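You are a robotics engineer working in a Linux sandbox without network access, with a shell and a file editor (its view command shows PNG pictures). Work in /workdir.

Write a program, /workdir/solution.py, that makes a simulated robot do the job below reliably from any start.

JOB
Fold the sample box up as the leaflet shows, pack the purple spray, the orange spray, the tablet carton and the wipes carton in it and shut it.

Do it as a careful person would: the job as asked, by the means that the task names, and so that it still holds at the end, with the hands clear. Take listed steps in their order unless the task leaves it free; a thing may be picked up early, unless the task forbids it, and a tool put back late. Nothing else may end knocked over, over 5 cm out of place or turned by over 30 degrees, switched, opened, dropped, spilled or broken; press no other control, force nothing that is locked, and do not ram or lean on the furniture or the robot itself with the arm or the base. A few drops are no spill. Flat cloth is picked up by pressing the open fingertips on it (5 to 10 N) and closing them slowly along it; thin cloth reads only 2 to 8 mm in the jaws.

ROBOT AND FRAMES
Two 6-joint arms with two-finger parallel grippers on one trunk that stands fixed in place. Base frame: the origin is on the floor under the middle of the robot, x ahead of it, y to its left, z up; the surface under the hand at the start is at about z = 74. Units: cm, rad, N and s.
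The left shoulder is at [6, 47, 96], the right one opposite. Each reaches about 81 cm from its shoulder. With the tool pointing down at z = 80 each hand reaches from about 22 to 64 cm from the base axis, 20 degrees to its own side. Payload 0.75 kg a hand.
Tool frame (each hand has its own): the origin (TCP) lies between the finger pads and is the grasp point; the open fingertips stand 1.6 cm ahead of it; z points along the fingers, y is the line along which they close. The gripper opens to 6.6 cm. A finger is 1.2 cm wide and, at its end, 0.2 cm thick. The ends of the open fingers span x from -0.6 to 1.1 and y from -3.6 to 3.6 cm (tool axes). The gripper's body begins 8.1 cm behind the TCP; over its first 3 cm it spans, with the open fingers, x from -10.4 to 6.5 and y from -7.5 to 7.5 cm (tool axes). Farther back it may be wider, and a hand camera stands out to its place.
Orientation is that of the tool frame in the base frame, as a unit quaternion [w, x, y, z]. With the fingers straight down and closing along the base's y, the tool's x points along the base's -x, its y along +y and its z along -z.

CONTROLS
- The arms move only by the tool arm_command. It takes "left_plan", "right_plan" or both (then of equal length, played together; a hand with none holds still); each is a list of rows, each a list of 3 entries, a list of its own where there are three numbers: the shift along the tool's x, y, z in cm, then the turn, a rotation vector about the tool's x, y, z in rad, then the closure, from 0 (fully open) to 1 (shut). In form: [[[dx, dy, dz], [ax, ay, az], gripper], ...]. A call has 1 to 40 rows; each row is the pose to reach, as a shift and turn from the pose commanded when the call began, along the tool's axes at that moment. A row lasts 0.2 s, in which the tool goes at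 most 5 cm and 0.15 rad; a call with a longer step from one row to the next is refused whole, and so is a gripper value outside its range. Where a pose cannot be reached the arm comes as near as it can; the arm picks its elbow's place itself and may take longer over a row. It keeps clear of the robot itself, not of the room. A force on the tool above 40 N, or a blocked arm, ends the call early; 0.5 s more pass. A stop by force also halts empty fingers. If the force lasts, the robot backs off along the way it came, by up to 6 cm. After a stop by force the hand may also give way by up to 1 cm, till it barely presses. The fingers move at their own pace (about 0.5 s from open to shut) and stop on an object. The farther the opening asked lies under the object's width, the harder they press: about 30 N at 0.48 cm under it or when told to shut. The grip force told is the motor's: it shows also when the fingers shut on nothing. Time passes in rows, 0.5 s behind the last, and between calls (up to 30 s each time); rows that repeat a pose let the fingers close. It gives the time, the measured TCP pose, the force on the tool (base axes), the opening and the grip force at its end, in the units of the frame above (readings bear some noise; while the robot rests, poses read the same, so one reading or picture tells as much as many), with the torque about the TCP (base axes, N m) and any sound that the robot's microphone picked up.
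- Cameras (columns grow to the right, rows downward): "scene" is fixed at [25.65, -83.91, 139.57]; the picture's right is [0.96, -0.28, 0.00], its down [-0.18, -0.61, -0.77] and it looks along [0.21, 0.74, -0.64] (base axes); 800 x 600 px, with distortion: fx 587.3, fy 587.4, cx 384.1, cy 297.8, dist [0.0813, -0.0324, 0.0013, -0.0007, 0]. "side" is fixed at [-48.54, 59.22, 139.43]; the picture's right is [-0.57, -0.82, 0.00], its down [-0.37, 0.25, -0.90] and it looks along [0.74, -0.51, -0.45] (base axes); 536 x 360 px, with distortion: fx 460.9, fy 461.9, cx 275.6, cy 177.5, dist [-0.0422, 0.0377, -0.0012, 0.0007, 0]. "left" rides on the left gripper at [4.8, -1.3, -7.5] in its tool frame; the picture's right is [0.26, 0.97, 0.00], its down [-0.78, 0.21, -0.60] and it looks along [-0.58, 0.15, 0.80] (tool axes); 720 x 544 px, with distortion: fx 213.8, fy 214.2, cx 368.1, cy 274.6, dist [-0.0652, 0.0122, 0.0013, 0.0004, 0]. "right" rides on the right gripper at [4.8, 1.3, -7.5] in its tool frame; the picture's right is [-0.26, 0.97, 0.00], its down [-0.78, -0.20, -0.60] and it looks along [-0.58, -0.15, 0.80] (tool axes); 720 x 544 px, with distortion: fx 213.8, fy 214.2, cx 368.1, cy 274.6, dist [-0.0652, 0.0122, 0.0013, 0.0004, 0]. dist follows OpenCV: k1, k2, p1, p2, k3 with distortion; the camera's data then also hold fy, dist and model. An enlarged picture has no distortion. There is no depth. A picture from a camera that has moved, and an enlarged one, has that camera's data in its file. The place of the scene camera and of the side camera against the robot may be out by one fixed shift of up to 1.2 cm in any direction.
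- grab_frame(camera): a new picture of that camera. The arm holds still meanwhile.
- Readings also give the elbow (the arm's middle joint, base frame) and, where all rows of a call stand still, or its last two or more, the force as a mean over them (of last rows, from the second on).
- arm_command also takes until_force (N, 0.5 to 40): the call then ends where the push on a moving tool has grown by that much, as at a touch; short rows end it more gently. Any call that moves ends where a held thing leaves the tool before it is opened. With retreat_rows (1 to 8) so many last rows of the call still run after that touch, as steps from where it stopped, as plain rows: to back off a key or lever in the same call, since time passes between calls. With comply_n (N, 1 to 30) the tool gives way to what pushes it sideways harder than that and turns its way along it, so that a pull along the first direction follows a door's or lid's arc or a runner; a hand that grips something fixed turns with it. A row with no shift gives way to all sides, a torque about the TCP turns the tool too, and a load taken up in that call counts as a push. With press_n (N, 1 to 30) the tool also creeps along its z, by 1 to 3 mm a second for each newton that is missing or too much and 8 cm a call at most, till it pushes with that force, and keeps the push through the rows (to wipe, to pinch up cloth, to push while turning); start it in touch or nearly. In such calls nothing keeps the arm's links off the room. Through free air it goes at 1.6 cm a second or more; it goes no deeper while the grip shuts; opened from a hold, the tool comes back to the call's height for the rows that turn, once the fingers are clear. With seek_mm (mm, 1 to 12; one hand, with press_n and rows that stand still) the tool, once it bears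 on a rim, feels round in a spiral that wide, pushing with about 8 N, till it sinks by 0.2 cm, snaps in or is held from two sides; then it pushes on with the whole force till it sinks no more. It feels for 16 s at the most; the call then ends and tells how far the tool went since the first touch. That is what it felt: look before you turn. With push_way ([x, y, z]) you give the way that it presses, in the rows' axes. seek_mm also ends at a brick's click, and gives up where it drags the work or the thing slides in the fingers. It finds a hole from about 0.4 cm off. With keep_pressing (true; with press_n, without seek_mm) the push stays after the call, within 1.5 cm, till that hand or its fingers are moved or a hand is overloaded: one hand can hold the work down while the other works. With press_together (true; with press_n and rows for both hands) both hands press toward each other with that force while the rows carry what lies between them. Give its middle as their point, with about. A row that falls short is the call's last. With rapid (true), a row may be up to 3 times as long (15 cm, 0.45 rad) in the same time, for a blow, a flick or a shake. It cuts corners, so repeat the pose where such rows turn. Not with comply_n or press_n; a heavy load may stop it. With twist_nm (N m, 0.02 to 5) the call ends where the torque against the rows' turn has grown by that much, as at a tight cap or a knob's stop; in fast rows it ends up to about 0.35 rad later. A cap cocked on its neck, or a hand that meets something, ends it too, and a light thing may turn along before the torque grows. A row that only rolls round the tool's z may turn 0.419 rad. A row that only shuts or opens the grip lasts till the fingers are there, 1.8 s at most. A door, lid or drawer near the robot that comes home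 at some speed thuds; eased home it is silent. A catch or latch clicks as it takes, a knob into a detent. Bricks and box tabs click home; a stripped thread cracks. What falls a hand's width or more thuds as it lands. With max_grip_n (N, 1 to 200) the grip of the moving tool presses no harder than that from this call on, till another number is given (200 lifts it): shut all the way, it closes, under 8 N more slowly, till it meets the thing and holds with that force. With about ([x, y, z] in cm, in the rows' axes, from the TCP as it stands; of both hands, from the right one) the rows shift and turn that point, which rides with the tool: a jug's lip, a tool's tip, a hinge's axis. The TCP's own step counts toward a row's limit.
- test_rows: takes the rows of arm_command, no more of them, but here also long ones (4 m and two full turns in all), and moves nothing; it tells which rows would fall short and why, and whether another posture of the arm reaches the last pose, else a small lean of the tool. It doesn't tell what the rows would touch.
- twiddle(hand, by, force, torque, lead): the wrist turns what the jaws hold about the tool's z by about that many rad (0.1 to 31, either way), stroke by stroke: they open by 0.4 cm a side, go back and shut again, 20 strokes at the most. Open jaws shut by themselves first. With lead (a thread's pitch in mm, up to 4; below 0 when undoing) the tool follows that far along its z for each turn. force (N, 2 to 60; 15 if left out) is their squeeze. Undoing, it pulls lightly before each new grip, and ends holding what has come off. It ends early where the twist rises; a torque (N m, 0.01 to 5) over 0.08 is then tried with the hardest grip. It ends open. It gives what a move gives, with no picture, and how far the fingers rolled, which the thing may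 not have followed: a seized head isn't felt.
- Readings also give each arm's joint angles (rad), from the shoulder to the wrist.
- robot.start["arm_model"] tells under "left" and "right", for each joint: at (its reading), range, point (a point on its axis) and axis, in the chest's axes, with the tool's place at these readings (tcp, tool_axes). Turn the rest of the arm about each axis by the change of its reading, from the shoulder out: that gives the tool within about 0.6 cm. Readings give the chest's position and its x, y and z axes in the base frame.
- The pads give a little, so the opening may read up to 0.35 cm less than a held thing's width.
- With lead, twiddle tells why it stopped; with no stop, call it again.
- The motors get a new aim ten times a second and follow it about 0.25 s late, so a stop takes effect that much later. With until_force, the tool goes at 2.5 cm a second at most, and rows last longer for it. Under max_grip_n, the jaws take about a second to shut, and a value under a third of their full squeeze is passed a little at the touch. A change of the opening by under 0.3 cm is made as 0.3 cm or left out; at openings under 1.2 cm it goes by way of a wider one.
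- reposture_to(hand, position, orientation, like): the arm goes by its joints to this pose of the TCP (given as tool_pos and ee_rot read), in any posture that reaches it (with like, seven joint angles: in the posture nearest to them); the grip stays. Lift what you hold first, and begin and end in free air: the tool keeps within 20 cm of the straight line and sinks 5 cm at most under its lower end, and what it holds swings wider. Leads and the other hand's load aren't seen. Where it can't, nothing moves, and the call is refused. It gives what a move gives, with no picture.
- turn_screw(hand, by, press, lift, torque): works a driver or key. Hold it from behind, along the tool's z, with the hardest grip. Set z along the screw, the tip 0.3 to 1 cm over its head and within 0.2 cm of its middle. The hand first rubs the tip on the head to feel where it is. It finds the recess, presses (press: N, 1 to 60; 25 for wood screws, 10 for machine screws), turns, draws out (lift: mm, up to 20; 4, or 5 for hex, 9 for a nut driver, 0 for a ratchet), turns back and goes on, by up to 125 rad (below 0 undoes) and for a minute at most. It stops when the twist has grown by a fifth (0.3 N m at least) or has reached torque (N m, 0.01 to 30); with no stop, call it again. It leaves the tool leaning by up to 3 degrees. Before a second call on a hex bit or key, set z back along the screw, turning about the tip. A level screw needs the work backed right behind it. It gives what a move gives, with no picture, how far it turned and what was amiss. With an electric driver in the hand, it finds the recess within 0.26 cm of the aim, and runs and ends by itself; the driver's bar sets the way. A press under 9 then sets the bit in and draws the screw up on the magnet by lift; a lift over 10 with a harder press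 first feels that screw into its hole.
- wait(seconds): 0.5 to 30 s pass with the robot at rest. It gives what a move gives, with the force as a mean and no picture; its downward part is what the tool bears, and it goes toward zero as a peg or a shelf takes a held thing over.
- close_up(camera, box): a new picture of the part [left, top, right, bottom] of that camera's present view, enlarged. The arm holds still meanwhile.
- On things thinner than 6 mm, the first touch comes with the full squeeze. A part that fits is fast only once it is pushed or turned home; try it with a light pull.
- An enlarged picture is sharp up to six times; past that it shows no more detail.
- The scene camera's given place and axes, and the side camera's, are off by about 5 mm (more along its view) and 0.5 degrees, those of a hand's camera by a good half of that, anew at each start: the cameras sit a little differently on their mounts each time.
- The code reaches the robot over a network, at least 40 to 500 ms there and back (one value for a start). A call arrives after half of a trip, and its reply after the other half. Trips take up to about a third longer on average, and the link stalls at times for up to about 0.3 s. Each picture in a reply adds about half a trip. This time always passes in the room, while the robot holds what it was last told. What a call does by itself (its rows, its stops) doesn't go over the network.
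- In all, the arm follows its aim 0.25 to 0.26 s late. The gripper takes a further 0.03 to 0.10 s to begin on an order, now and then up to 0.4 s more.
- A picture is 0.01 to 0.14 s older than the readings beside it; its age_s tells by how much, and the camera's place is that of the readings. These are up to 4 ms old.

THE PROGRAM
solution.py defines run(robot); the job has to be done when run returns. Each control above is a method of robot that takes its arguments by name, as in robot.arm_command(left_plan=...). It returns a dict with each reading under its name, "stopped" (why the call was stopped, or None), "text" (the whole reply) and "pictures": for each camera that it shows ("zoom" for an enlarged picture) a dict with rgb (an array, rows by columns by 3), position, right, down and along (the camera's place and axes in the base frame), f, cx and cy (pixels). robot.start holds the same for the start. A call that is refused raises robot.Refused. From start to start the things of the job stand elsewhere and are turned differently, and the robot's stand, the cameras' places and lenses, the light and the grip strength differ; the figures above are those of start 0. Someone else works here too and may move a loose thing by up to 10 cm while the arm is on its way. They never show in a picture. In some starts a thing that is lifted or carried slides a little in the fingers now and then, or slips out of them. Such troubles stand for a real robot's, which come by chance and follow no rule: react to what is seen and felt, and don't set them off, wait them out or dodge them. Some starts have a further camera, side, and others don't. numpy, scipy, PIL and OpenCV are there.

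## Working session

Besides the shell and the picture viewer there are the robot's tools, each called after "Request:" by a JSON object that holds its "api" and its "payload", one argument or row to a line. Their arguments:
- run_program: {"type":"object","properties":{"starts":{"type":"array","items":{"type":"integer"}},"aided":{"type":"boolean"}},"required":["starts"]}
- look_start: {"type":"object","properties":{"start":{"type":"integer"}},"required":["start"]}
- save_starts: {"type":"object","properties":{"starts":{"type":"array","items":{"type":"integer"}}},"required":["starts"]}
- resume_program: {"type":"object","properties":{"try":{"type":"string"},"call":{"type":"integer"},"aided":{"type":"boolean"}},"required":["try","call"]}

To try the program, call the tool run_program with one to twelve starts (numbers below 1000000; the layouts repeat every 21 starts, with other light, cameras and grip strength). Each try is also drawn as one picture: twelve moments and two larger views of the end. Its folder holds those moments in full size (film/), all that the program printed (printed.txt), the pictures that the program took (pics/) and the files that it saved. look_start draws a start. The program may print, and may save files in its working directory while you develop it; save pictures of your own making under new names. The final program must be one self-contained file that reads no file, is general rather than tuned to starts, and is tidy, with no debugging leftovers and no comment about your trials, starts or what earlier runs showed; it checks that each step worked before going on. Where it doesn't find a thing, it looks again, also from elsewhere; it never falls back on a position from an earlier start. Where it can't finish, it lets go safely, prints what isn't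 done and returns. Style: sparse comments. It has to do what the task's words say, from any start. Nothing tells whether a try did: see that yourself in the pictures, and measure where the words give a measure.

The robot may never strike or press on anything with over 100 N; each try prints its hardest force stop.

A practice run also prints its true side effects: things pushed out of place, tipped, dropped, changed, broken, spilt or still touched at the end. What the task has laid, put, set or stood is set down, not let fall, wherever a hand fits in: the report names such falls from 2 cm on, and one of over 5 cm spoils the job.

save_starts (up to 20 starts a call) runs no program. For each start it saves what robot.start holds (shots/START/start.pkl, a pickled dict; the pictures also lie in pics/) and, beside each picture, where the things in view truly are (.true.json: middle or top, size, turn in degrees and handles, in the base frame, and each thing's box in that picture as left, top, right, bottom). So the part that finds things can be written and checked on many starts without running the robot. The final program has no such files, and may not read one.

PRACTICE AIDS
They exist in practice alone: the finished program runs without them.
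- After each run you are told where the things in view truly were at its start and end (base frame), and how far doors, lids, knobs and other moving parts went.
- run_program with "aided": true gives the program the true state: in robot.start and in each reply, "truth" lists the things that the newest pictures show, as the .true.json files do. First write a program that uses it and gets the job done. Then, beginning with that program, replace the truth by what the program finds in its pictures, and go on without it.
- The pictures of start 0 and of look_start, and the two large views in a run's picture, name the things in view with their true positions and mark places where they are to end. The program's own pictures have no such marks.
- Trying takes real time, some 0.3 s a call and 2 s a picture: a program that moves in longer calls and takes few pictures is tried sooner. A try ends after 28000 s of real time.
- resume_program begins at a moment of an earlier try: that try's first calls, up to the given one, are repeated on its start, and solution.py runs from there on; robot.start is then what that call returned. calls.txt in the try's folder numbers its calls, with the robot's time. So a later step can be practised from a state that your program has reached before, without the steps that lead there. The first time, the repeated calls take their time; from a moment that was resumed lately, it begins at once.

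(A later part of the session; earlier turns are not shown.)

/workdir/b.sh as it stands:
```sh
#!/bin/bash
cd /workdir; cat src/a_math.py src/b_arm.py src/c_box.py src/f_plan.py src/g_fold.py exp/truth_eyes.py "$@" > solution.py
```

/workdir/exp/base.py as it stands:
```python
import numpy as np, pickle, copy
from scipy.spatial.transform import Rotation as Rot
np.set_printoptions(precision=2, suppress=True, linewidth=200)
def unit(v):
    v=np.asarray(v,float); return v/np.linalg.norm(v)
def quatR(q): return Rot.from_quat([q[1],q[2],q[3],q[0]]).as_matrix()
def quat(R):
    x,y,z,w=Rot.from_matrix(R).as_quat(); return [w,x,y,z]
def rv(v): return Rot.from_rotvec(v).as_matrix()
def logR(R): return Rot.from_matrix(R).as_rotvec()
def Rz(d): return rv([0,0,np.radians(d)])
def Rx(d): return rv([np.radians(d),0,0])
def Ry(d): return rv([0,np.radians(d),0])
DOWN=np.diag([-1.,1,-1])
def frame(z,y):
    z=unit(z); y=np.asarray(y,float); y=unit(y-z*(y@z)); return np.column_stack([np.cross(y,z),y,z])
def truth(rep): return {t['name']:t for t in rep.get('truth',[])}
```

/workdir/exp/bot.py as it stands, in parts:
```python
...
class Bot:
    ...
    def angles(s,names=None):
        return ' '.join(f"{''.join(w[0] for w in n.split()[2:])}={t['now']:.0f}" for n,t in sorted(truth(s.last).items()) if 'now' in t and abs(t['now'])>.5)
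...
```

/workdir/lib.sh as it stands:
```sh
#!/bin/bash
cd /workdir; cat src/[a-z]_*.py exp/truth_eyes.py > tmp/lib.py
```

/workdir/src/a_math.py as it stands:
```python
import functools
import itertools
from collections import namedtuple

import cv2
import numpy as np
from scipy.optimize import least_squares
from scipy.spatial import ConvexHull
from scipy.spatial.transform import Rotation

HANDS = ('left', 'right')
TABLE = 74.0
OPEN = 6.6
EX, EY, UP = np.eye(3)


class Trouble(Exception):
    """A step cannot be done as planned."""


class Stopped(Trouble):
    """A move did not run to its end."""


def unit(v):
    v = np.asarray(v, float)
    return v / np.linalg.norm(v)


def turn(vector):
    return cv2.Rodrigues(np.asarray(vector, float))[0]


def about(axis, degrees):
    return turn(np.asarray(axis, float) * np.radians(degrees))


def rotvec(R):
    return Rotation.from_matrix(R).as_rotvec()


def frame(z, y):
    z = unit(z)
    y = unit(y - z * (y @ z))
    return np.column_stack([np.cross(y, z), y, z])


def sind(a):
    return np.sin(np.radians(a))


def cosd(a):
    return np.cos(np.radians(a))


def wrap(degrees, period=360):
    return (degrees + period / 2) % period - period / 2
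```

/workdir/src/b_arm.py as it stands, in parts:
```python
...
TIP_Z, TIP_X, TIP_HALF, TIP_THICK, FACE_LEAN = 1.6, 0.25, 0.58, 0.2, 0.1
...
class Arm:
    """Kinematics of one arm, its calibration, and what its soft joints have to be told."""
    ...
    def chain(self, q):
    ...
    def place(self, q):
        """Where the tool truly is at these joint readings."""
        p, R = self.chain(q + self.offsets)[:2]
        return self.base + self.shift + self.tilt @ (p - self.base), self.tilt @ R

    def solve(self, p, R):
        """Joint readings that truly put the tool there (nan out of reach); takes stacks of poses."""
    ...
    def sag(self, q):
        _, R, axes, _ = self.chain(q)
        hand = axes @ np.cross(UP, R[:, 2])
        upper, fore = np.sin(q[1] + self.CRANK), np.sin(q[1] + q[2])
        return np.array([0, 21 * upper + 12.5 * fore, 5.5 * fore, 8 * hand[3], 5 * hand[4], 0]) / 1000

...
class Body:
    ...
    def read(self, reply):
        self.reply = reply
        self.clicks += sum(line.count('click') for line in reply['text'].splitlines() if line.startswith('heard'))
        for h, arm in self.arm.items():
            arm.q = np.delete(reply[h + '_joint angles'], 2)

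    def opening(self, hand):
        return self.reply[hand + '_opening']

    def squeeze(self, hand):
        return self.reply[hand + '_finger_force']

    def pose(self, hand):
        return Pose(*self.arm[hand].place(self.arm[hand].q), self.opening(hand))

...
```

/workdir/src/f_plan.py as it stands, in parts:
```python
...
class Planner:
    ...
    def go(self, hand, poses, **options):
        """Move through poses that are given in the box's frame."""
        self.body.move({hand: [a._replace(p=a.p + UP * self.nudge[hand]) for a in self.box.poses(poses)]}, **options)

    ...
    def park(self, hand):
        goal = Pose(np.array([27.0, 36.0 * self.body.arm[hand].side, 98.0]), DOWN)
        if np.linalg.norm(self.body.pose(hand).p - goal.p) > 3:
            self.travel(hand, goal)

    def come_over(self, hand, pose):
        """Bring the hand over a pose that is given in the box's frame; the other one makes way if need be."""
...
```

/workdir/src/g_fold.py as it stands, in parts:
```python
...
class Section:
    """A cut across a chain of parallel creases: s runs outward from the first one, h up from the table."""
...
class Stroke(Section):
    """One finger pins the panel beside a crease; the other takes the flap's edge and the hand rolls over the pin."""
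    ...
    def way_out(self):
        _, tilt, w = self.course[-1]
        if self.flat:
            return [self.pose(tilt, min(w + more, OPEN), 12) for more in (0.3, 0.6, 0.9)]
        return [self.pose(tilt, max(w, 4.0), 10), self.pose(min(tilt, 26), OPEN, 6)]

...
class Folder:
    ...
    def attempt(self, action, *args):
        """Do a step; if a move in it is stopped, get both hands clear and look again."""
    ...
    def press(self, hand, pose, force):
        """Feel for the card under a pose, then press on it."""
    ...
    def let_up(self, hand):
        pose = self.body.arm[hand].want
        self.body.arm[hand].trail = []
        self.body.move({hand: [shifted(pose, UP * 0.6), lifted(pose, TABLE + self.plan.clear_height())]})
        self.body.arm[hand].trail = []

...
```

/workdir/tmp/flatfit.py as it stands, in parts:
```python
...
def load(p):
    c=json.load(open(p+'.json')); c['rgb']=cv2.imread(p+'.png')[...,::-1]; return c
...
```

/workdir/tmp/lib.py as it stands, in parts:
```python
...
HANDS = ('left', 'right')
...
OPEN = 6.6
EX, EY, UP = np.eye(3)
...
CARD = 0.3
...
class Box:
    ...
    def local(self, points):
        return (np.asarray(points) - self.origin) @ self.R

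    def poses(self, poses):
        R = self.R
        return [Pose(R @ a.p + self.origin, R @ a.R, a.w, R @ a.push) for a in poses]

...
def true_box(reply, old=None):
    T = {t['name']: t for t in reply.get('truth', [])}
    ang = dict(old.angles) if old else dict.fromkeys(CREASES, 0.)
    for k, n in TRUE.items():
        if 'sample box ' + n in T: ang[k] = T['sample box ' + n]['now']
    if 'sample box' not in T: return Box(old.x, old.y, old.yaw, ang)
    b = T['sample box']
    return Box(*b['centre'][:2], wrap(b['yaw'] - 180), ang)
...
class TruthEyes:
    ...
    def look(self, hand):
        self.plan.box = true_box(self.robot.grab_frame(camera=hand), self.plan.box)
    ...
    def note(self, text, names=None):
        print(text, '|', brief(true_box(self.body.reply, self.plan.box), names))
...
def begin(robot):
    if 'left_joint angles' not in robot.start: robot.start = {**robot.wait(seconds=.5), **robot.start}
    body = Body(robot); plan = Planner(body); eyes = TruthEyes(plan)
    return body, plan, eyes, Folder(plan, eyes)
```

Request:
{"api": "run_program", "payload": {
  "starts": [9],
  "aided": true
}}

```text
start 9: the program crashed; ended at 512 s after 424 calls; force stops 4, the hardest at 40 N; side effects: none; picture: runs/069_start9/film.png
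truly, at the start (base frame, cm): sample box middle [38.3, -8.9, 74.1], turned 176.0 degrees; purple spray middle [27.6, 26.2, 76.1], turned -92.0 degrees; sample box inside top [38.3, -9.1, 74.3], turned 176.0 degrees; orange spray middle [27.4, 19.8, 76.1], turned -92.0 degrees; tablet carton middle [50.3, 14.1, 75.1], turned 4.0 degrees; wipes carton middle [51.7, 25.2, 75.0], turned 37.0 degrees; bottle rest middle [27.4, 23.0, 74.6], turned -92.0 degrees; sample box right side middle [26.3, -8.1, 74.1], turned to 0.0 degrees (shut 90.0, open 0.0); sample box right front ear middle [27.0, 2.6, 74.1], turned to -0.0 degrees (shut 90.0, open 0.0); sample box inner wall middle [39.4, 7.0, 74.1], turned to 0.0 degrees (shut 90.0, open 0.0); sample box right back ear middle [25.6, -18.6, 74.1], turned to 0.0 degrees (shut 90.0, open 0.0); sample box front wall middle [39.0, 1.6, 74.1], turned to -0.0 degrees (shut 90.0, open 0.0); sample box wall top middle [39.2, 4.4, 74.1], turned to -0.0 degrees (shut 90.0, open 0.0); sample box back wall middle [37.6, -19.5, 74.1], turned to -0.0 degrees (shut 90.0, open 0.0); sample box left side middle [50.3, -9.7, 74.1], turned to 0.0 degrees (shut 90.0, open 0.0); sample box right lid wing middle [25.9, -29.1, 74.1], turned to 0.0 degrees (shut 90.0, open 0.0)
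truly, at the end (base frame, cm): sample box middle [34.2, -10.1, 74.2], turned -171.0 degrees; purple spray middle [27.6, 26.2, 76.1], turned -92.0 degrees; sample box inside top [34.3, -10.3, 74.3], turned -171.0 degrees; orange spray middle [27.4, 19.8, 76.1], turned -92.0 degrees; tablet carton middle [50.3, 14.1, 75.1], turned 4.0 degrees; wipes carton middle [51.7, 25.2, 75.0], turned 37.0 degrees; sample box right side middle [24.7, -11.6, 76.6], turned to 88.8 degrees (shut 90.0, open 0.0); sample box right back ear middle [24.5, -21.7, 76.5], turned to -37.5 degrees (shut 90.0, open 0.0); sample box back wall middle [35.9, -20.6, 74.1], turned to -0.0 degrees (shut 90.0, open 0.0); sample box right front ear middle [21.4, -1.8, 76.5], turned to -37.5 degrees (shut 90.0, open 0.0); sample box right lid wing middle [26.5, -32.5, 74.2], turned to 1.3 degrees (shut 90.0, open 0.0); sample box left side middle [43.8, -8.6, 76.6], turned to 88.8 degrees (shut 90.0, open 0.0); sample box lid middle [37.4, -30.5, 74.1], turned to 0.0 degrees (shut 90.0, open 0.0); sample box front wall middle [32.6, 0.4, 74.2], turned to 0.2 degrees (shut 90.0, open 0.0); sample box left back ear middle [47.0, -18.2, 76.5], turned to -37.9 degrees (shut 90.0, open 0.0); sample box wall top middle [32.2, 3.1, 74.2], turned to -0.0 degrees (shut 90.0, open 0.0)
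truly, parts that move: sample box right side turns from 90 (shut) to 0 (open) degrees: 0 at the start, 0 to 161 on the way, 88.8 at the end; sample box right front ear turns from 90 (shut) to 0 (open) degrees: -0 at the start, -78.7 to -0 on the way, -37.5 at the end; sample box inner wall turns from 90 (shut) to 0 (open) degrees: 0 at the start, 0 to 0 on the way, -0 at the end; sample box right back ear turns from 90 (shut) to 0 (open) degrees: 0 at the start, -78.6 to 1 on the way, -37.5 at the end; sample box front wall turns from 90 (shut) to 0 (open) degrees: -0 at the start, -0 to 0.4 on the way, 0.2 at the end; sample box wall top turns from 90 (shut) to 0 (open) degrees: -0 at the start, -0 to -0 on the way, -0 at the end; sample box back wall turns from 90 (shut) to 0 (open) degrees: -0 at the start, -0.3 to 0.1 on the way, -0 at the end; sample box left side turns from 90 (shut) to 0 (open) degrees: 0 at the start, 0 to 161.4 on the way, 88.8 at the end
right lean 12 plan 62 peak 31 4/6.1/6N 23/5.96/11N 34/5.25/8N 20/4.29/0N | (36.9,-8.9,-5) side+=20
right lean 0 plan 130 peak 32 80/2.89(1.45)/20N | (34.6,-8.6,-5) side+=40
right lean 0 plan 138 peak 34 132/1.7(1.90)/0N | (33.8,-8.4,-5) side+=72
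right lean 0 plan 165 peak 30 148/1.26(1.19)/9N | (33.6,-8.3,-5) side+=83
right lean 0 plan 167 peak 26 161/1.33(1.05)/23N | (33.3,-8.0,-4) side+=90
right lean -12 plan 63 peak 36 4/5.88/7N 5/4.51/0N 5/4.33/0N 5/4.29/0N | (39.2,-9.2,-7) side-=5
right lean 0 plan 68 peak 35 10/5.88/8N 28/5.74/11N 33/4.81/6N 16/4.11/0N | (40.5,-9.2,-7) side-=16
a move was stopped: stopped in row 22 (right hand): the force on the tool passed its limit at 40 N (the readings are from after the stop); the commanded pose is now the measured one
a move was stopped: stopped in row 3 (right hand): the force on the tool passed its limit at 40 N (the readings are from after the stop); the commanded pose is now the measured one
a move was stopped: stopped in row 39 (right hand): the force on the tool passed its limit at 40 N (the readings are from after the stop); the commanded pose is now the measured one
right lean 0 plan 130 peak 35 128/1.37(1.71)/0N | (38.4,-10.0,3) side-=68
a move was stopped: stopped in row 32 (right hand): the force on the tool passed its limit at 40 N (the readings are from after the stop); the commanded pose is now the measured one
right lean -12 plan 165 peak 34 161/1.29(1.19)/15N | (34.2,-10.1,9) side-=89
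Traceback (most recent call last):
  File "solution.py", line 1235, in run
    f.raise_flap(['side' + m], (0, 3, -3, 5.5, -5.5), 87, 101, 165)
    ~~~~~~~~~~~~^^^^^^^^^^^^^^^^^^^^^^^^^^^^^^^^^^^^^^^^^^^^^^^^^^^
  File "solution.py", line 1011, in raise_flap
    self.crease(chain, low, high, lambda goal: self.stroke(chain, spots, goal), most)
    ~~~~~~~~~~~^^^^^^^^^^^^^^^^^^^^^^^^^^^^^^^^^^^^^^^^^^^^^^^^^^^^^^^^^^^^^^^^^^^^^^
  File "solution.py", line 1008, in crease
    raise Trouble(f'the {chain[0]} does not stay up')
<run_path>.Trouble: the side- does not stay up
```

```bash
cd /workdir && cat > exp/m3.py <<'EOF'
def trial(f, body, plan, eyes, chain, lean, side, P, inward, grips, n=3, hand='right'):
    st = Stroke(plan.box, chain, 170, 0, lean, side)
    plan.come_over(hand, st.pose(st.LEVEL, OPEN)); eyes.look(hand)
    f.press(hand, st.pose(st.LEVEL, OPEN), P)
    ps = [st.pose(t, w, P) for _, t, w in st.course]; ps = [a._replace(push=a.push - st.out * inward) for a in ps]
    tight = ps[-1].w - 1; b0 = plan.box
    def show(k):
        b = true_box(body.reply, plan.box); a = body.pose(hand); tip = a.p + a.R @ [TIP_X, -side * (a.w / 2 + TIP_THICK), TIP_Z]
        l = b.local(tip) - st.foot; F = np.array(body.reply[hand + '_force']) @ b.R; d = (b.origin - b0.origin) @ b0.R
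        print(f' t{st.course[k][1]:.0f} plan {st.course[k][0]:.0f}/{ps[k].w:.2f} is {b.angles[chain[0]]:.0f}/{a.w:.2f}/{body.squeeze(hand):.0f}N pin {l @ st.out:.2f},{l @ st.axis:.2f},{l[2]:.2f} box {d @ st.out:.1f},{d @ st.axis:.1f} F {-F @ st.out:.0f},{-F @ st.axis:.0f},{F[2]:.0f}')
    print(chain, 'pin', st.pin[0].round(2)); show(0)
    plan.go(hand, [ps[0]._replace(w=tight)], max_grip_n=8); show(0)
    for k in range(1, len(ps), n):
        e = min(k + n, len(ps)) - 1
        plan.go(hand, [a._replace(w=tight) for a in ps[k:e + 1]], max_grip_n=float(np.interp(st.course[e][1], *grips))); show(e)
    st.course[-1] = (*st.course[-1][:2], body.opening(hand)); body.arm[hand].want = body.arm[hand].want._replace(w=body.opening(hand))
    plan.go(hand, st.way_out()); f.let_up(hand); eyes.look(hand)
def best_side(plan, chain, lean):
    arm = plan.body.arm['right']
    def slack(s):
        a = plan.box.poses([Stroke(plan.box, chain, 170, 0, lean, s).pose(20, 5)])[0]; return arm.slack(arm.solve(a.p, a.R))
    return max((1, -1), key=slack)
def run(robot):
    body,plan,eyes,f=begin(robot); plan.park('left')
    G = ((2, 4, 16, 18, 28, 30), (8, 13, 13, 10, 10, 7))
    trial(f, body, plan, eyes, ['side+'], 0, best_side(plan, ['side+'], 0), 23, 0, G)
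    trial(f, body, plan, eyes, ['side-'], 0, best_side(plan, ['side-'], 0), 23, 0, G)
EOF
./b.sh exp/m3.py; python3 mock.py 9 2>&1 | tail -4
```

```text
 t37 plan 52/5.64 is 0/4.44/0N pin -1.11,-0.39,-0.77 box 0.0,0.0 F 0,0,0
 t43 plan 59/5.50 is 0/4.44/0N pin -1.26,-0.39,-0.80 box 0.0,0.0 F 0,0,0
 t45 plan 62/5.44 is 0/4.44/0N pin -1.30,-0.39,-0.82 box 0.0,0.0 F 0,0,0
mock ok 82.6 37
```

Request:
{"api": "run_program", "payload": {
  "starts": [9],
  "aided": true
}}

```text
start 9: the program ran to its end; ended at 71 s after 75 calls; force stops 0; side effects: none; picture: runs/070_start9/film.png
truly, at the start (base frame, cm): sample box middle [38.3, -8.9, 74.1], turned 176.0 degrees; purple spray middle [27.6, 26.2, 76.1], turned -92.0 degrees; sample box inside top [38.3, -9.1, 74.3], turned 176.0 degrees; orange spray middle [27.4, 19.8, 76.1], turned -92.0 degrees; tablet carton middle [50.3, 14.1, 75.1], turned 4.0 degrees; wipes carton middle [51.7, 25.2, 75.0], turned 37.0 degrees; bottle rest middle [27.4, 23.0, 74.6], turned -92.0 degrees; sample box right side middle [26.3, -8.1, 74.1], turned to 0.0 degrees (shut 90.0, open 0.0); sample box right front ear middle [27.0, 2.6, 74.1], turned to -0.0 degrees (shut 90.0, open 0.0); sample box inner wall middle [39.4, 7.0, 74.1], turned to 0.0 degrees (shut 90.0, open 0.0); sample box right back ear middle [25.6, -18.6, 74.1], turned to 0.0 degrees (shut 90.0, open 0.0); sample box front wall middle [39.0, 1.6, 74.1], turned to -0.0 degrees (shut 90.0, open 0.0); sample box wall top middle [39.2, 4.4, 74.1], turned to -0.0 degrees (shut 90.0, open 0.0); sample box back wall middle [37.6, -19.5, 74.1], turned to -0.0 degrees (shut 90.0, open 0.0); sample box left side middle [50.3, -9.7, 74.1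], turned to 0.0 degrees (shut 90.0, open 0.0); sample box right lid wing middle [25.9, -29.1, 74.1], turned to 0.0 degrees (shut 90.0, open 0.0)
truly, at the end (base frame, cm): sample box middle [38.9, -8.7, 74.2], turned 175.0 degrees; purple spray middle [27.6, 26.2, 76.1], turned -92.0 degrees; sample box inside top [38.8, -8.9, 74.3], turned 175.0 degrees; orange spray middle [27.4, 19.8, 76.1], turned -92.0 degrees; tablet carton middle [50.3, 14.1, 75.1], turned 4.0 degrees; wipes carton middle [51.7, 25.2, 75.0], turned 37.0 degrees; sample box right side middle [26.8, -7.7, 74.4], turned to 7.0 degrees (shut 90.0, open 0.0); sample box right back ear middle [26.0, -18.2, 74.4], turned to 0.0 degrees (shut 90.0, open 0.0); sample box right front ear middle [27.7, 3.0, 74.4], turned to 0.0 degrees (shut 90.0, open 0.0); sample box back wall middle [38.0, -19.2, 74.2], turned to -0.0 degrees (shut 90.0, open 0.0); sample box front wall middle [39.7, 1.9, 74.2], turned to 0.0 degrees (shut 90.0, open 0.0); sample box wall top middle [39.9, 4.6, 74.2], turned to -0.0 degrees (shut 90.0, open 0.0); sample box inner wall middle [40.1, 7.3, 74.2], turned to -0.0 degrees (shut 90.0, open 0.0); sample box right lid wing middle [26.2, -28.7, 74.2], turned to 0.0 degrees (shut 90.0, open 0.0); sample box left side middle [50.9, -9.6, 74.2], turned to 0.3 degrees (shut 90.0, open 0.0); sample box lid middle [37.2, -29.3, 74.1], turned to -0.0 degrees (shut 90.0, open 0.0)
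truly, parts that move: sample box right side turns from 90 (shut) to 0 (open) degrees: 0 at the start, 0 to 24.6 on the way, 7 at the end; sample box right front ear turns from 90 (shut) to 0 (open) degrees: -0 at the start, -0 to -0 on the way, 0 at the end; sample box inner wall turns from 90 (shut) to 0 (open) degrees: 0 at the start, 0 to 0 on the way, -0 at the end; sample box right back ear turns from 90 (shut) to 0 (open) degrees: 0 at the start, 0 to 0 on the way, 0 at the end; sample box front wall turns from 90 (shut) to 0 (open) degrees: -0 at the start, -0 to -0 on the way, 0 at the end; sample box wall top turns from 90 (shut) to 0 (open) degrees: -0 at the start, -0 to -0 on the way, -0 at the end; sample box back wall turns from 90 (shut) to 0 (open) degrees: -0 at the start, -0 to -0 on the way, -0 at the end; sample box left side turns from 90 (shut) to 0 (open) degrees: 0 at the start, 0 to 14.3 on the way, 0.3 at the end
['side+'] pin -1.61
 t-3 plan 0/6.18 is 0/6.51/0N pin -1.69,0.13,0.27 box 0.0,0.0 F -4,4,20
 t-3 plan 0/6.18 is 0/6.18/6N pin -1.59,0.17,0.26 box 0.2,-0.0 F 9,-10,17
 t3 plan 7/6.17 is 7/6.14/8N pin -1.66,0.14,0.28 box 0.2,-0.0 F -12,10,20
 t8 plan 15/6.13 is 14/6.10/11N pin -1.64,0.09,0.32 box 0.2,-0.0 F -17,15,19
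 t14 plan 22/6.07 is 0/4.55/0N pin -1.39,0.11,0.27 box 0.2,-0.0 F 3,-3,21
 t19 plan 30/5.99 is 0/4.48/0N pin -1.38,0.15,0.25 box 0.2,-0.0 F 6,-7,17
 t25 plan 37/5.89 is 0/4.44/0N pin -1.36,0.17,0.24 box 0.2,-0.0 F -8,11,18
 t31 plan 44/5.78 is 0/4.44/0N pin -1.33,0.10,0.36 box 0.2,-0.0 F -3,3,17
 t37 plan 52/5.64 is 0/4.40/0N pin -1.35,0.09,0.36 box 0.2,-0.0 F -3,0,16
 t43 plan 59/5.50 is 0/4.40/0N pin -1.45,0.07,0.28 box 0.2,-0.0 F -5,4,16
 t45 plan 62/5.44 is 0/4.37/0N pin -1.42,0.10,0.30 box 0.2,-0.0 F -5,6,15
['side-'] pin -1.61
 t-3 plan 0/6.18 is 0/6.47/0N pin -1.41,-0.22,0.42 box 0.0,0.0 F -7,17,20
 t-3 plan 0/6.18 is 0/5.96/9N pin -1.44,-0.19,0.45 box 0.0,0.1 F -0,-4,23
 t3 plan 7/6.17 is 7/5.96/9N pin -1.45,-0.36,0.37 box 0.0,0.2 F -5,9,18
 t8 plan 15/6.13 is 14/5.88/11N pin -1.43,-0.27,0.44 box 0.0,0.2 F -8,13,18
 t14 plan 22/6.07 is 20/5.48/9N pin -1.04,-0.23,0.43 box 0.0,0.2 F -7,5,13
 t19 plan 30/5.99 is 25/5.22/9N pin -0.77,-0.32,0.28 box -0.1,0.2 F -8,9,18
 t25 plan 37/5.89 is 7/4.37/0N pin -0.80,-0.23,0.38 box -0.1,0.2 F -2,1,13
 t31 plan 44/5.78 is 7/4.37/0N pin -0.76,-0.27,0.34 box -0.1,0.2 F -11,12,13
 t37 plan 52/5.64 is 7/4.29/0N pin -0.79,-0.26,0.35 box -0.1,0.2 F 5,-8,14
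 t43 plan 59/5.50 is 7/4.29/0N pin -0.76,-0.23,0.35 box -0.1,0.2 F -7,4,14
 t45 plan 62/5.44 is 7/4.29/0N pin -0.74,-0.28,0.37 box -0.1,0.2 F -18,14,15
```

```bash
cd /workdir && python3 - <<'EOF'
s=open('exp/m3.py').read()
s=s.replace("""{F[2]:.0f}')""","""{F[2]:.0f}', 'd', ((arm.chain and nom.solve(*arm.told) - arm.q + arm.sag(arm.q))[:5] * 1000).round().astype(int), 'miss', ((arm.q - arm.goal)[:5] * 1000).round().astype(int))""")
s=s.replace("tight = ps[-1].w - 1;","arm = body.arm[hand]; nom = Arm(hand); print('bias', (arm.bias * 1000).round()); tight = ps[-1].w - 1;")
s=s.replace("23, 0, G)","28, 0, G, 4)")
open('exp/m3.py','w').write(s)
EOF
./b.sh exp/m3.py; python3 mock.py 9 2>&1 | tail -2
```

```text
 t45 plan 62/5.44 is 0/4.44/0N pin -1.24,-0.66,-1.37 box 0.0,0.0 F 0,0,0 d [ 0 12  4 -4 -3] miss [  3  28  -1 -30 -15]
mock ok 78.60000000000001 33
```

Request:
{"api": "run_program", "payload": {
  "starts": [9],
  "aided": true
}}

```text
start 9: the program crashed; ended at 58 s after 56 calls; force stops 1, the hardest at 40 N; side effects: none; picture: runs/071_start9/film.png
truly, at the start (base frame, cm): sample box middle [38.3, -8.9, 74.1], turned 176.0 degrees; purple spray middle [27.6, 26.2, 76.1], turned -92.0 degrees; sample box inside top [38.3, -9.1, 74.3], turned 176.0 degrees; orange spray middle [27.4, 19.8, 76.1], turned -92.0 degrees; tablet carton middle [50.3, 14.1, 75.1], turned 4.0 degrees; wipes carton middle [51.7, 25.2, 75.0], turned 37.0 degrees; bottle rest middle [27.4, 23.0, 74.6], turned -92.0 degrees; sample box right side middle [26.3, -8.1, 74.1], turned to 0.0 degrees (shut 90.0, open 0.0); sample box right front ear middle [27.0, 2.6, 74.1], turned to -0.0 degrees (shut 90.0, open 0.0); sample box inner wall middle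 [39.4, 7.0, 74.1], turned to 0.0 degrees (shut 90.0, open 0.0); sample box right back ear middle [25.6, -18.6, 74.1], turned to 0.0 degrees (shut 90.0, open 0.0); sample box front wall middle [39.0, 1.6, 74.1], turned to -0.0 degrees (shut 90.0, open 0.0); sample box wall top middle [39.2, 4.4, 74.1], turned to -0.0 degrees (shut 90.0, open 0.0); sample box back wall middle [37.6, -19.5, 74.1], turned to -0.0 degrees (shut 90.0, open 0.0); sample box left side middle [50.3, -9.7, 74.1], turned to 0.0 degrees (shut 90.0, open 0.0); sample box right lid wing middle [25.9, -29.1, 74.1], turned to 0.0 degrees (shut 90.0, open 0.0)
truly, at the end (base frame, cm): sample box middle [38.1, -8.9, 74.1], turned 176.0 degrees; purple spray middle [27.6, 26.2, 76.1], turned -92.0 degrees; sample box inside top [38.1, -9.0, 74.3], turned 176.0 degrees; orange spray middle [27.4, 19.8, 76.1], turned -92.0 degrees; tablet carton middle [50.3, 14.1, 75.1], turned 4.0 degrees; wipes carton middle [51.7, 25.2, 75.0], turned 37.0 degrees; sample box right side middle [26.1, -8.0, 74.6], turned to 10.7 degrees (shut 90.0, open 0.0); sample box right back ear middle [25.4, -18.5, 74.6], turned to 0.0 degrees (shut 90.0, open 0.0); sample box right front ear middle [26.9, 2.7, 74.6], turned to 0.0 degrees (shut 90.0, open 0.0); sample box back wall middle [37.4, -19.4, 74.1], turned to 0.0 degrees (shut 90.0, open 0.0); sample box front wall middle [38.8, 1.7, 74.2], turned to 0.0 degrees (shut 90.0, open 0.0); sample box wall top middle [39.0, 4.4, 74.2], turned to -0.0 degrees (shut 90.0, open 0.0); sample box inner wall middle [39.2, 7.1, 74.2], turned to -0.0 degrees (shut 90.0, open 0.0); sample box right lid wing middle [25.6, -29.0, 74.2], turned to 0.0 degrees (shut 90.0, open 0.0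); sample box left side middle [50.1, -9.7, 74.2], turned to 0.0 degrees (shut 90.0, open 0.0); sample box lid middle [36.7, -29.4, 74.1], turned to -0.0 degrees (shut 90.0, open 0.0)
truly, parts that move: sample box right side turns from 90 (shut) to 0 (open) degrees: 0 at the start, 0 to 28.1 on the way, 10.7 at the end; sample box right front ear turns from 90 (shut) to 0 (open) degrees: -0 at the start, -0 to -0 on the way, 0 at the end; sample box inner wall turns from 90 (shut) to 0 (open) degrees: 0 at the start, 0 to 0 on the way, -0 at the end; sample box right back ear turns from 90 (shut) to 0 (open) degrees: 0 at the start, 0 to 0 on the way, 0 at the end; sample box front wall turns from 90 (shut) to 0 (open) degrees: -0 at the start, -0 to -0 on the way, 0 at the end; sample box wall top turns from 90 (shut) to 0 (open) degrees: -0 at the start, -0 to -0 on the way, -0 at the end; sample box back wall turns from 90 (shut) to 0 (open) degrees: -0 at the start, -0 to -0 on the way, 0 at the end; sample box left side turns from 90 (shut) to 0 (open) degrees: 0 at the start, 0 to 9.8 on the way, 0 at the end
  0] miss [ 2  1  8 12 -2]
 t35 plan 49/5.69 is 0/4.29/0N pin -1.32,0.03,0.38 box 0.0,0.0 F -2,1,20 d [ 2 63 17 20  8] miss [ -1   0  11   6 -14]
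 t43 plan 59/5.50 is 0/4.25/0N pin -1.35,-0.05,0.33 box 0.0,0.1 F -8,10,19 d [ 4 58 24 20 -4] miss [ -2   4   3  11 -10]
 t45 plan 62/5.44 is 0/4.25/0N pin -1.33,-0.04,0.36 box 0.0,0.1 F -5,4,21 d [ 5 58 25 20 -5] miss [ -3   3   2  12 -11]
bias [ 2.  5.  0. -5. -1.  6.]
['side-'] pin -1.61
 t-3 plan 0/6.18 is 0/6.55/0N pin -1.78,-0.15,0.45 box 0.0,0.0 F 2,1,19 d [ 6 53  9  0  5] miss [-7 -2  4  5 -5]
 t-3 plan 0/6.18 is 0/6.22/5N pin -1.70,-0.05,0.39 box 0.2,-0.0 F -4,7,22 d [-1 52  7 -2  6] miss [-1 -2  6  8 -6]
 t5 plan 10/6.15 is 9/6.03/12N pin -1.57,-0.04,0.38 box 0.2,-0.0 F -6,6,21 d [-6 50 10  3 -1] miss [ 5  1  3 -4 -1]
 t12 plan 20/6.09 is 19/5.96/12N pin -1.52,-0.03,0.37 box 0.2,-0.0 F -3,0,23 d [-6 50 11 -7 -7] miss [ 4  1  2 -1  1]
 t19 plan 30/5.99 is 28/5.88/9N pin -1.58,-0.07,0.38 box 0.2,-0.0 F -12,14,23 d [ -6  51   7 -10  -8] miss [ 5  0  5 -5 -3]
Traceback (most recent call last):
  File "solution.py", line 1258, in run
    trial(f, body, plan, eyes, ['side-'], 0, best_side(plan, ['side-'], 0), 28, 0, G, 4)
    ~~~~~^^^^^^^^^^^^^^^^^^^^^^^^^^^^^^^^^^^^^^^^^^^^^^^^^^^^^^^^^^^^^^^^^^^^^^^^^^^^^^^
  File "solution.py", line 1246, in trial
    plan.go(hand, [a._replace(w=tight) for a in ps[k:e + 1]], max_grip_n=float(np.interp(st.course[e][1], *grips))); show(e)
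    ~~~~~~~^^^^^^^^^^^^^^^^^^^^^^^^^^^^^^^^^^^^^^^^^^^^^^^^^^^^^^^^^^^^^^^^^^^^^^^^^^^^^^^^^^^^^^^^^^^^^^^^^^^^^^^^
  File "solution.py", line 595, in go
    self.body.move({hand: [a._replace(p=a.p + UP * self.nudge[hand]) for a in self.box.poses(poses)]}, **options)
    ~~~~~~~~~~~~~~^^^^^^^^^^^^^^^^^^^^^^^^^^^^^^^^^^^^^^^^^^^^^^^^^^^^^^^^^^^^^^^^^^^^^^^^^^^^^^^^^^^^^^^^^^^^^^^
  File "solution.py", line 242, in move
    self.send({h: aims[h][:n] for h in ways}, options)
    ~~~~~~~~~^^^^^^^^^^^^^^^^^^^^^^^^^^^^^^^^^^^^^^^^^
  File "solution.py", line 265, in send
    raise Stopped(f"a move was stopped: {self.reply['stopped']}")
<run_path>.Stopped: a move was stopped: stopped in row 4 (right hand): the force on the tool passed its limit at 40 N (the readings are from after the stop); the commanded pose is now the measured one
```

```bash
cd /workdir && head -12 runs/071_start9/printed.txt | cut -c1-150
```

```text
bias [-1.  8. -8.  3.  7. -6.]
['side+'] pin -1.61
 t-3 plan 0/6.18 is 0/6.55/0N pin -1.57,0.07,0.26 box 0.0,0.0 F -13,12,24 d [ 1 67 20 -4 -5] miss [ 0 -2  6 -5 -4]
 t-3 plan 0/6.18 is 0/6.10/9N pin -1.57,0.06,0.27 box 0.1,-0.0 F 5,-6,22 d [ 2 69 17 -4  1] miss [  0  -4  10  -5 -10]
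 t5 plan 10/6.15 is 10/6.07/12N pin -1.56,0.01,0.26 box 0.1,-0.0 F 0,-2,23 d [ 3 67 21 -1  5] miss [ -1  -2   6  -1 -10]
 t12 plan 20/6.09 is 0/4.51/1N pin -1.34,0.18,0.24 box 0.0,0.0 F 3,-1,26 d [-2 65 17  1 -8] miss [ 3 -1 10  4  6]
 t19 plan 30/5.99 is 0/4.40/0N pin -1.38,0.08,0.28 box 0.0,0.0 F -9,13,25 d [-3 64 17  8 -1] miss [ 5  0 11  5  1]
 t27 plan 39/5.85 is 0/4.37/0N pin -1.37,0.07,0.31 box 0.0,0.0 F -6,10,24 d [ 0 62 20  8  0] miss [ 2  1  8 12 -2]
 t35 plan 49/5.69 is 0/4.29/0N pin -1.32,0.03,0.38 box 0.0,0.0 F -2,1,20 d [ 2 63 17 20  8] miss [ -1   0  11   6 -14]
 t43 plan 59/5.50 is 0/4.25/0N pin -1.35,-0.05,0.33 box 0.0,0.1 F -8,10,19 d [ 4 58 24 20 -4] miss [ -2   4   3  11 -10]
 t45 plan 62/5.44 is 0/4.25/0N pin -1.33,-0.04,0.36 box 0.0,0.1 F -5,4,21 d [ 5 58 25 20 -5] miss [ -3   3   2  12 -11]
bias [ 2.  5.  0. -5. -1.  6.]
```

```bash
cd /workdir
cat > exp/m3.py <<'EOF'
def trial(f, body, plan, eyes, chain, lean, P, grip, hand='right'):
    arm = body.arm[hand]
    def slack(s):
        a = plan.box.poses([Section(chain, 0, lean, s).place([0, CARD], 20, 4.4)])[0]; return arm.slack(arm.solve(a.p, a.R))
    side = max((1, -1), key=slack); st = Section(chain, 0, lean, side); L = st.lengths[0]; w = L - 0.3
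    level = -np.degrees(CARD / w)
    first = st.place([-0.6, CARD], level, w + 1.2)
    plan.come_over(hand, first); eyes.look(hand)
    f.press(hand, first, P); b0 = plan.box
    def show(t):
        b = true_box(body.reply, plan.box); a = body.pose(hand); tip = a.p + a.R @ [TIP_X, -side * (a.w / 2 + TIP_THICK), TIP_Z]
        l = b.local(tip) - st.foot; F = np.array(body.reply[hand + '_force']) @ b.R; d = (b.origin - b0.origin) @ b0.R
        print(f' t{t:.0f} is {b.angles[chain[0]]:.0f}/{a.w:.2f}/{body.squeeze(hand):.0f}N pin {l @ st.out:.2f},{l @ st.axis:.2f},{l[2]:.2f} box {d @ st.out:.1f},{d @ st.axis:.1f} F {-F @ st.out:.0f},{-F @ st.axis:.0f},{F[2]:.0f}')
    print(chain, 'w', round(w, 2))
    at = lambda t: st.place([0, CARD], t, w, P)._replace(w=w - 1.2)
    plan.go(hand, [at(level)] * 5, max_grip_n=grip); show(level)
    if body.squeeze(hand) > 3:
        for a, b in ((level, 25), (25, 44)):
            plan.go(hand, [at(t) for t in np.linspace(a, b, 12)]); show(b)
    else: b = level
    plan.go(hand, [at(b)._replace(w=w + 1.2, push=-UP * 8)] * 3); f.let_up(hand); eyes.look(hand); eyes.note('  rest', chain)
def run(robot):
    body,plan,eyes,f=begin(robot); plan.park('left')
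    for args in ((['side+'], 0, 16, 17), (['side-'], 0, 16, 17), (['wing+'], -12, 16, 22), (['flap'], 0, 20, 22)):
        f.attempt(trial, f, body, plan, eyes, *args)
EOF
./b.sh exp/m3.py; python3 mock.py 9 2>&1 | tail -4
```

```text
['flap'] w 3.65
 t-5 is 0/2.45/0N pin 0.61,0.31,-0.55 box 0.0,0.0 F 0,0,0
  rest | (38.3,-8.9,-4) flap=0
mock ok 91.4 35
```

Request:
{"api": "run_program", "payload": {
  "starts": [9],
  "aided": true
}}

```text
start 9: the program ran to its end; ended at 94 s after 76 calls; force stops 0; side effects: none; picture: runs/072_start9/film.png
truly, at the start (base frame, cm): sample box middle [38.3, -8.9, 74.1], turned 176.0 degrees; purple spray middle [27.6, 26.2, 76.1], turned -92.0 degrees; sample box inside top [38.3, -9.1, 74.3], turned 176.0 degrees; orange spray middle [27.4, 19.8, 76.1], turned -92.0 degrees; tablet carton middle [50.3, 14.1, 75.1], turned 4.0 degrees; wipes carton middle [51.7, 25.2, 75.0], turned 37.0 degrees; bottle rest middle [27.4, 23.0, 74.6], turned -92.0 degrees; sample box right side middle [26.3, -8.1, 74.1], turned to 0.0 degrees (shut 90.0, open 0.0); sample box right front ear middle [27.0, 2.6, 74.1], turned to -0.0 degrees (shut 90.0, open 0.0); sample box inner wall middle [39.4, 7.0, 74.1], turned to 0.0 degrees (shut 90.0, open 0.0); sample box right back ear middle [25.6, -18.6, 74.1], turned to 0.0 degrees (shut 90.0, open 0.0); sample box front wall middle [39.0, 1.6, 74.1], turned to -0.0 degrees (shut 90.0, open 0.0); sample box wall top middle [39.2, 4.4, 74.1], turned to -0.0 degrees (shut 90.0, open 0.0); sample box back wall middle [37.6, -19.5, 74.1], turned to -0.0 degrees (shut 90.0, open 0.0); sample box left side middle [50.3, -9.7, 74.1], turned to 0.0 degrees (shut 90.0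, open 0.0); sample box right lid wing middle [25.9, -29.1, 74.1], turned to 0.0 degrees (shut 90.0, open 0.0)
truly, at the end (base frame, cm): sample box middle [36.9, -7.4, 74.2], turned 174.0 degrees; purple spray middle [27.6, 26.2, 76.1], turned -92.0 degrees; sample box inside top [36.8, -7.5, 74.3], turned 174.0 degrees; orange spray middle [27.4, 19.8, 76.1], turned -92.0 degrees; tablet carton middle [50.3, 14.1, 75.1], turned 4.0 degrees; wipes carton middle [51.7, 25.2, 75.0], turned 37.0 degrees; sample box lid flap middle [33.8, -37.5, 74.2], turned to -0.1 degrees (shut 90.0, open 0.0); sample box lid middle [34.8, -27.9, 74.2], turned to 0.4 degrees (shut 90.0, open 0.0); sample box right lid wing middle [23.8, -27.1, 74.2], turned to 0.0 degrees (shut 90.0, open 0.0); sample box left lid wing middle [45.8, -29.3, 74.2], turned to 0.1 degrees (shut 90.0, open 0.0); sample box back wall middle [35.8, -17.9, 74.2], turned to -0.4 degrees (shut 90.0, open 0.0); sample box right back ear middle [23.8, -16.6, 74.2], turned to 0.8 degrees (shut 90.0, open 0.0); sample box left back ear middle [47.8, -19.1, 74.2], turned to 0.8 degrees (shut 90.0, open 0.0); bottle rest middle [27.4, 23.0, 74.6], turned -92.0 degrees; folded teal t-shirt middle [42.2, -61.8, 74.9], turned -91.0 degrees; folded teal t-shirt middle [42.7, -62.0, 76.9], turned -89.0 degrees
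truly, parts that move: sample box right side turns from 90 (shut) to 0 (open) degrees: 0 at the start, 0 to 0 on the way, -0 at the end; sample box right front ear turns from 90 (shut) to 0 (open) degrees: -0 at the start, -0 to -0 on the way, 0 at the end; sample box inner wall turns from 90 (shut) to 0 (open) degrees: 0 at the start, 0 to 0 on the way, -0 at the end; sample box right back ear turns from 90 (shut) to 0 (open) degrees: 0 at the start, 0 to 0.8 on the way, 0.8 at the end; sample box front wall turns from 90 (shut) to 0 (open) degrees: -0 at the start, -0 to 0.1 on the way, 0 at the end; sample box wall top turns from 90 (shut) to 0 (open) degrees: -0 at the start, -0 to -0 on the way, -0 at the end; sample box back wall turns from 90 (shut) to 0 (open) degrees: -0 at the start, -0.4 to -0 on the way, -0.4 at the end; sample box left side turns from 90 (shut) to 0 (open) degrees: 0 at the start, 0 to 0 on the way, 0 at the end
['side+'] w 4.47
 t-4 is -0/3.37/3N pin 1.23,0.24,0.26 box -0.5,-0.1 F -13,10,10
  rest | (37.4,-8.8,-4) side+=0
a move would fall short: right hand would fall short: row 4 (row 4: the arm would meet the robot's body; short by 0.5 cm and 0.0 rad; no clear posture reaches the last pose from here; it does with the tool turned by [0.035, 0.262, 0.0] rad about the base axes)
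['wing+'] w 3.62
 t-5 is -0/2.55/3N pin 1.22,0.69,0.31 box -0.3,-0.2 F -2,-1,9
 t25 is 0/2.44/0N pin 1.09,0.69,0.33 box -0.3,-0.2 F -6,4,8
 t44 is -0/2.37/0N pin 1.31,0.57,0.31 box -0.3,-0.3 F -4,-1,5
  rest | (36.7,-8.5,-6) wing+=0
['flap'] w 3.65
 t-5 is 0/2.92/17N pin 0.81,0.04,0.30 box -0.2,0.0 F -5,-5,13
 t25 is 0/2.37/0N pin 0.89,0.13,0.27 box -0.3,0.0 F -1,1,6
 t44 is 0/2.33/0N pin 0.89,0.17,0.25 box -0.3,0.0 F -6,-2,7
  rest | (36.9,-7.4,-6) flap=-0
```

```bash
cd /workdir && ./lib.sh; cat > tmp/id8.py <<'EOF'
exec(open('/workdir/tmp/lib.py').read())
import pickle,glob
np.set_printoptions(precision=2,suppress=True,linewidth=200)
E=[];J=[]
for s in (9,3):
  log=pickle.load(open(f'runs/065_start{s}/ident.pkl','rb'))
  for h in HANDS:
    arm=Arm(h); L=[l for l in log if l[0]==h]
    for l in L:
        q=l[3]; p,R,axes,pts=arm.chain(q); W=np.cross(axes,pts[3]-pts)/100
        t=np.r_[-W[:3]@l[4],-axes[3:]@l[5]]
        sg=np.clip((t-[0,-.8,-.3,0,0,0])/[.27,2.8,2.05,.075,.36,.02],-1,1)
        play=arm.PLAY.copy(); play[1]=.009+.6*arm.sag(q)[1]
        J.append((l[2],q,arm.sag(q),play,sg,h,l[1]))
for k in range(1,len(J)):
    qc,q,sag,play,sg,h,site=J[k]; mv=qc-J[k-1][0]
    ok=np.abs(mv)>2.4*play+.006
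    r=np.where(ok,qc-q+sag-play*np.sign(mv),np.nan)*1000 if site==J[k-1][6] else np.full(6,np.nan)
    E.append(r)
E=np.array(E)
def c(a,b):
    m=np.isfinite(a+b); return np.corrcoef(a[m],b[m])[0,1]
print('std',np.nanstd(E,0),'mean',np.nanmean(E,0))
for lag in (1,2,3,5): print('auto',lag,np.array([c(E[lag:,j],E[:-lag,j]) for j in range(6)]))
print(np.array([[c(E[:,i],E[:,j]) for j in range(6)] for i in range(6)]))
P=[]
for k,r in enumerate(E):
    if np.isfinite(r[[0,1,2,4]]).all():
        arm=Arm(J[k+1][5]); p,R,axes,pts=arm.chain(J[k+1][1]); r=np.nan_to_num(r)/1000
        P.append(np.r_[r@np.cross(axes,p-pts)*10,r@axes*1000])
print(len(P),'cart mm / mrad',np.std(P,0))
EOF
python3 tmp/id8.py
```

```text
std [1.51 3.34 4.23 3.01 3.87 3.42] mean [ 0.27 -0.54  0.07 -0.35  0.06  1.31]
auto 1 [0.1  0.05 0.2  0.11 0.07 0.09]
auto 2 [0.21 0.57 0.04 0.04 0.13 0.01]
auto 3 [0.14 0.48 0.22 0.05 0.11 0.02]
auto 5 [ 0.14  0.05 -0.02 -0.04  0.09  0.07]
[[ 1.    0.02  0.11 -0.58  0.03  0.54]
 [ 0.02  1.   -0.54  0.13  0.55 -0.18]
 [ 0.11 -0.54  1.   -0.01 -0.81  0.06]
 [-0.58  0.13 -0.01  1.   -0.06 -0.67]
 [ 0.03  0.55 -0.81 -0.06  1.    0.02]
 [ 0.54 -0.18  0.06 -0.67  0.02  1.  ]]
26 cart mm / mrad [0.88 0.68 1.6  3.74 3.55 3.16]
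```

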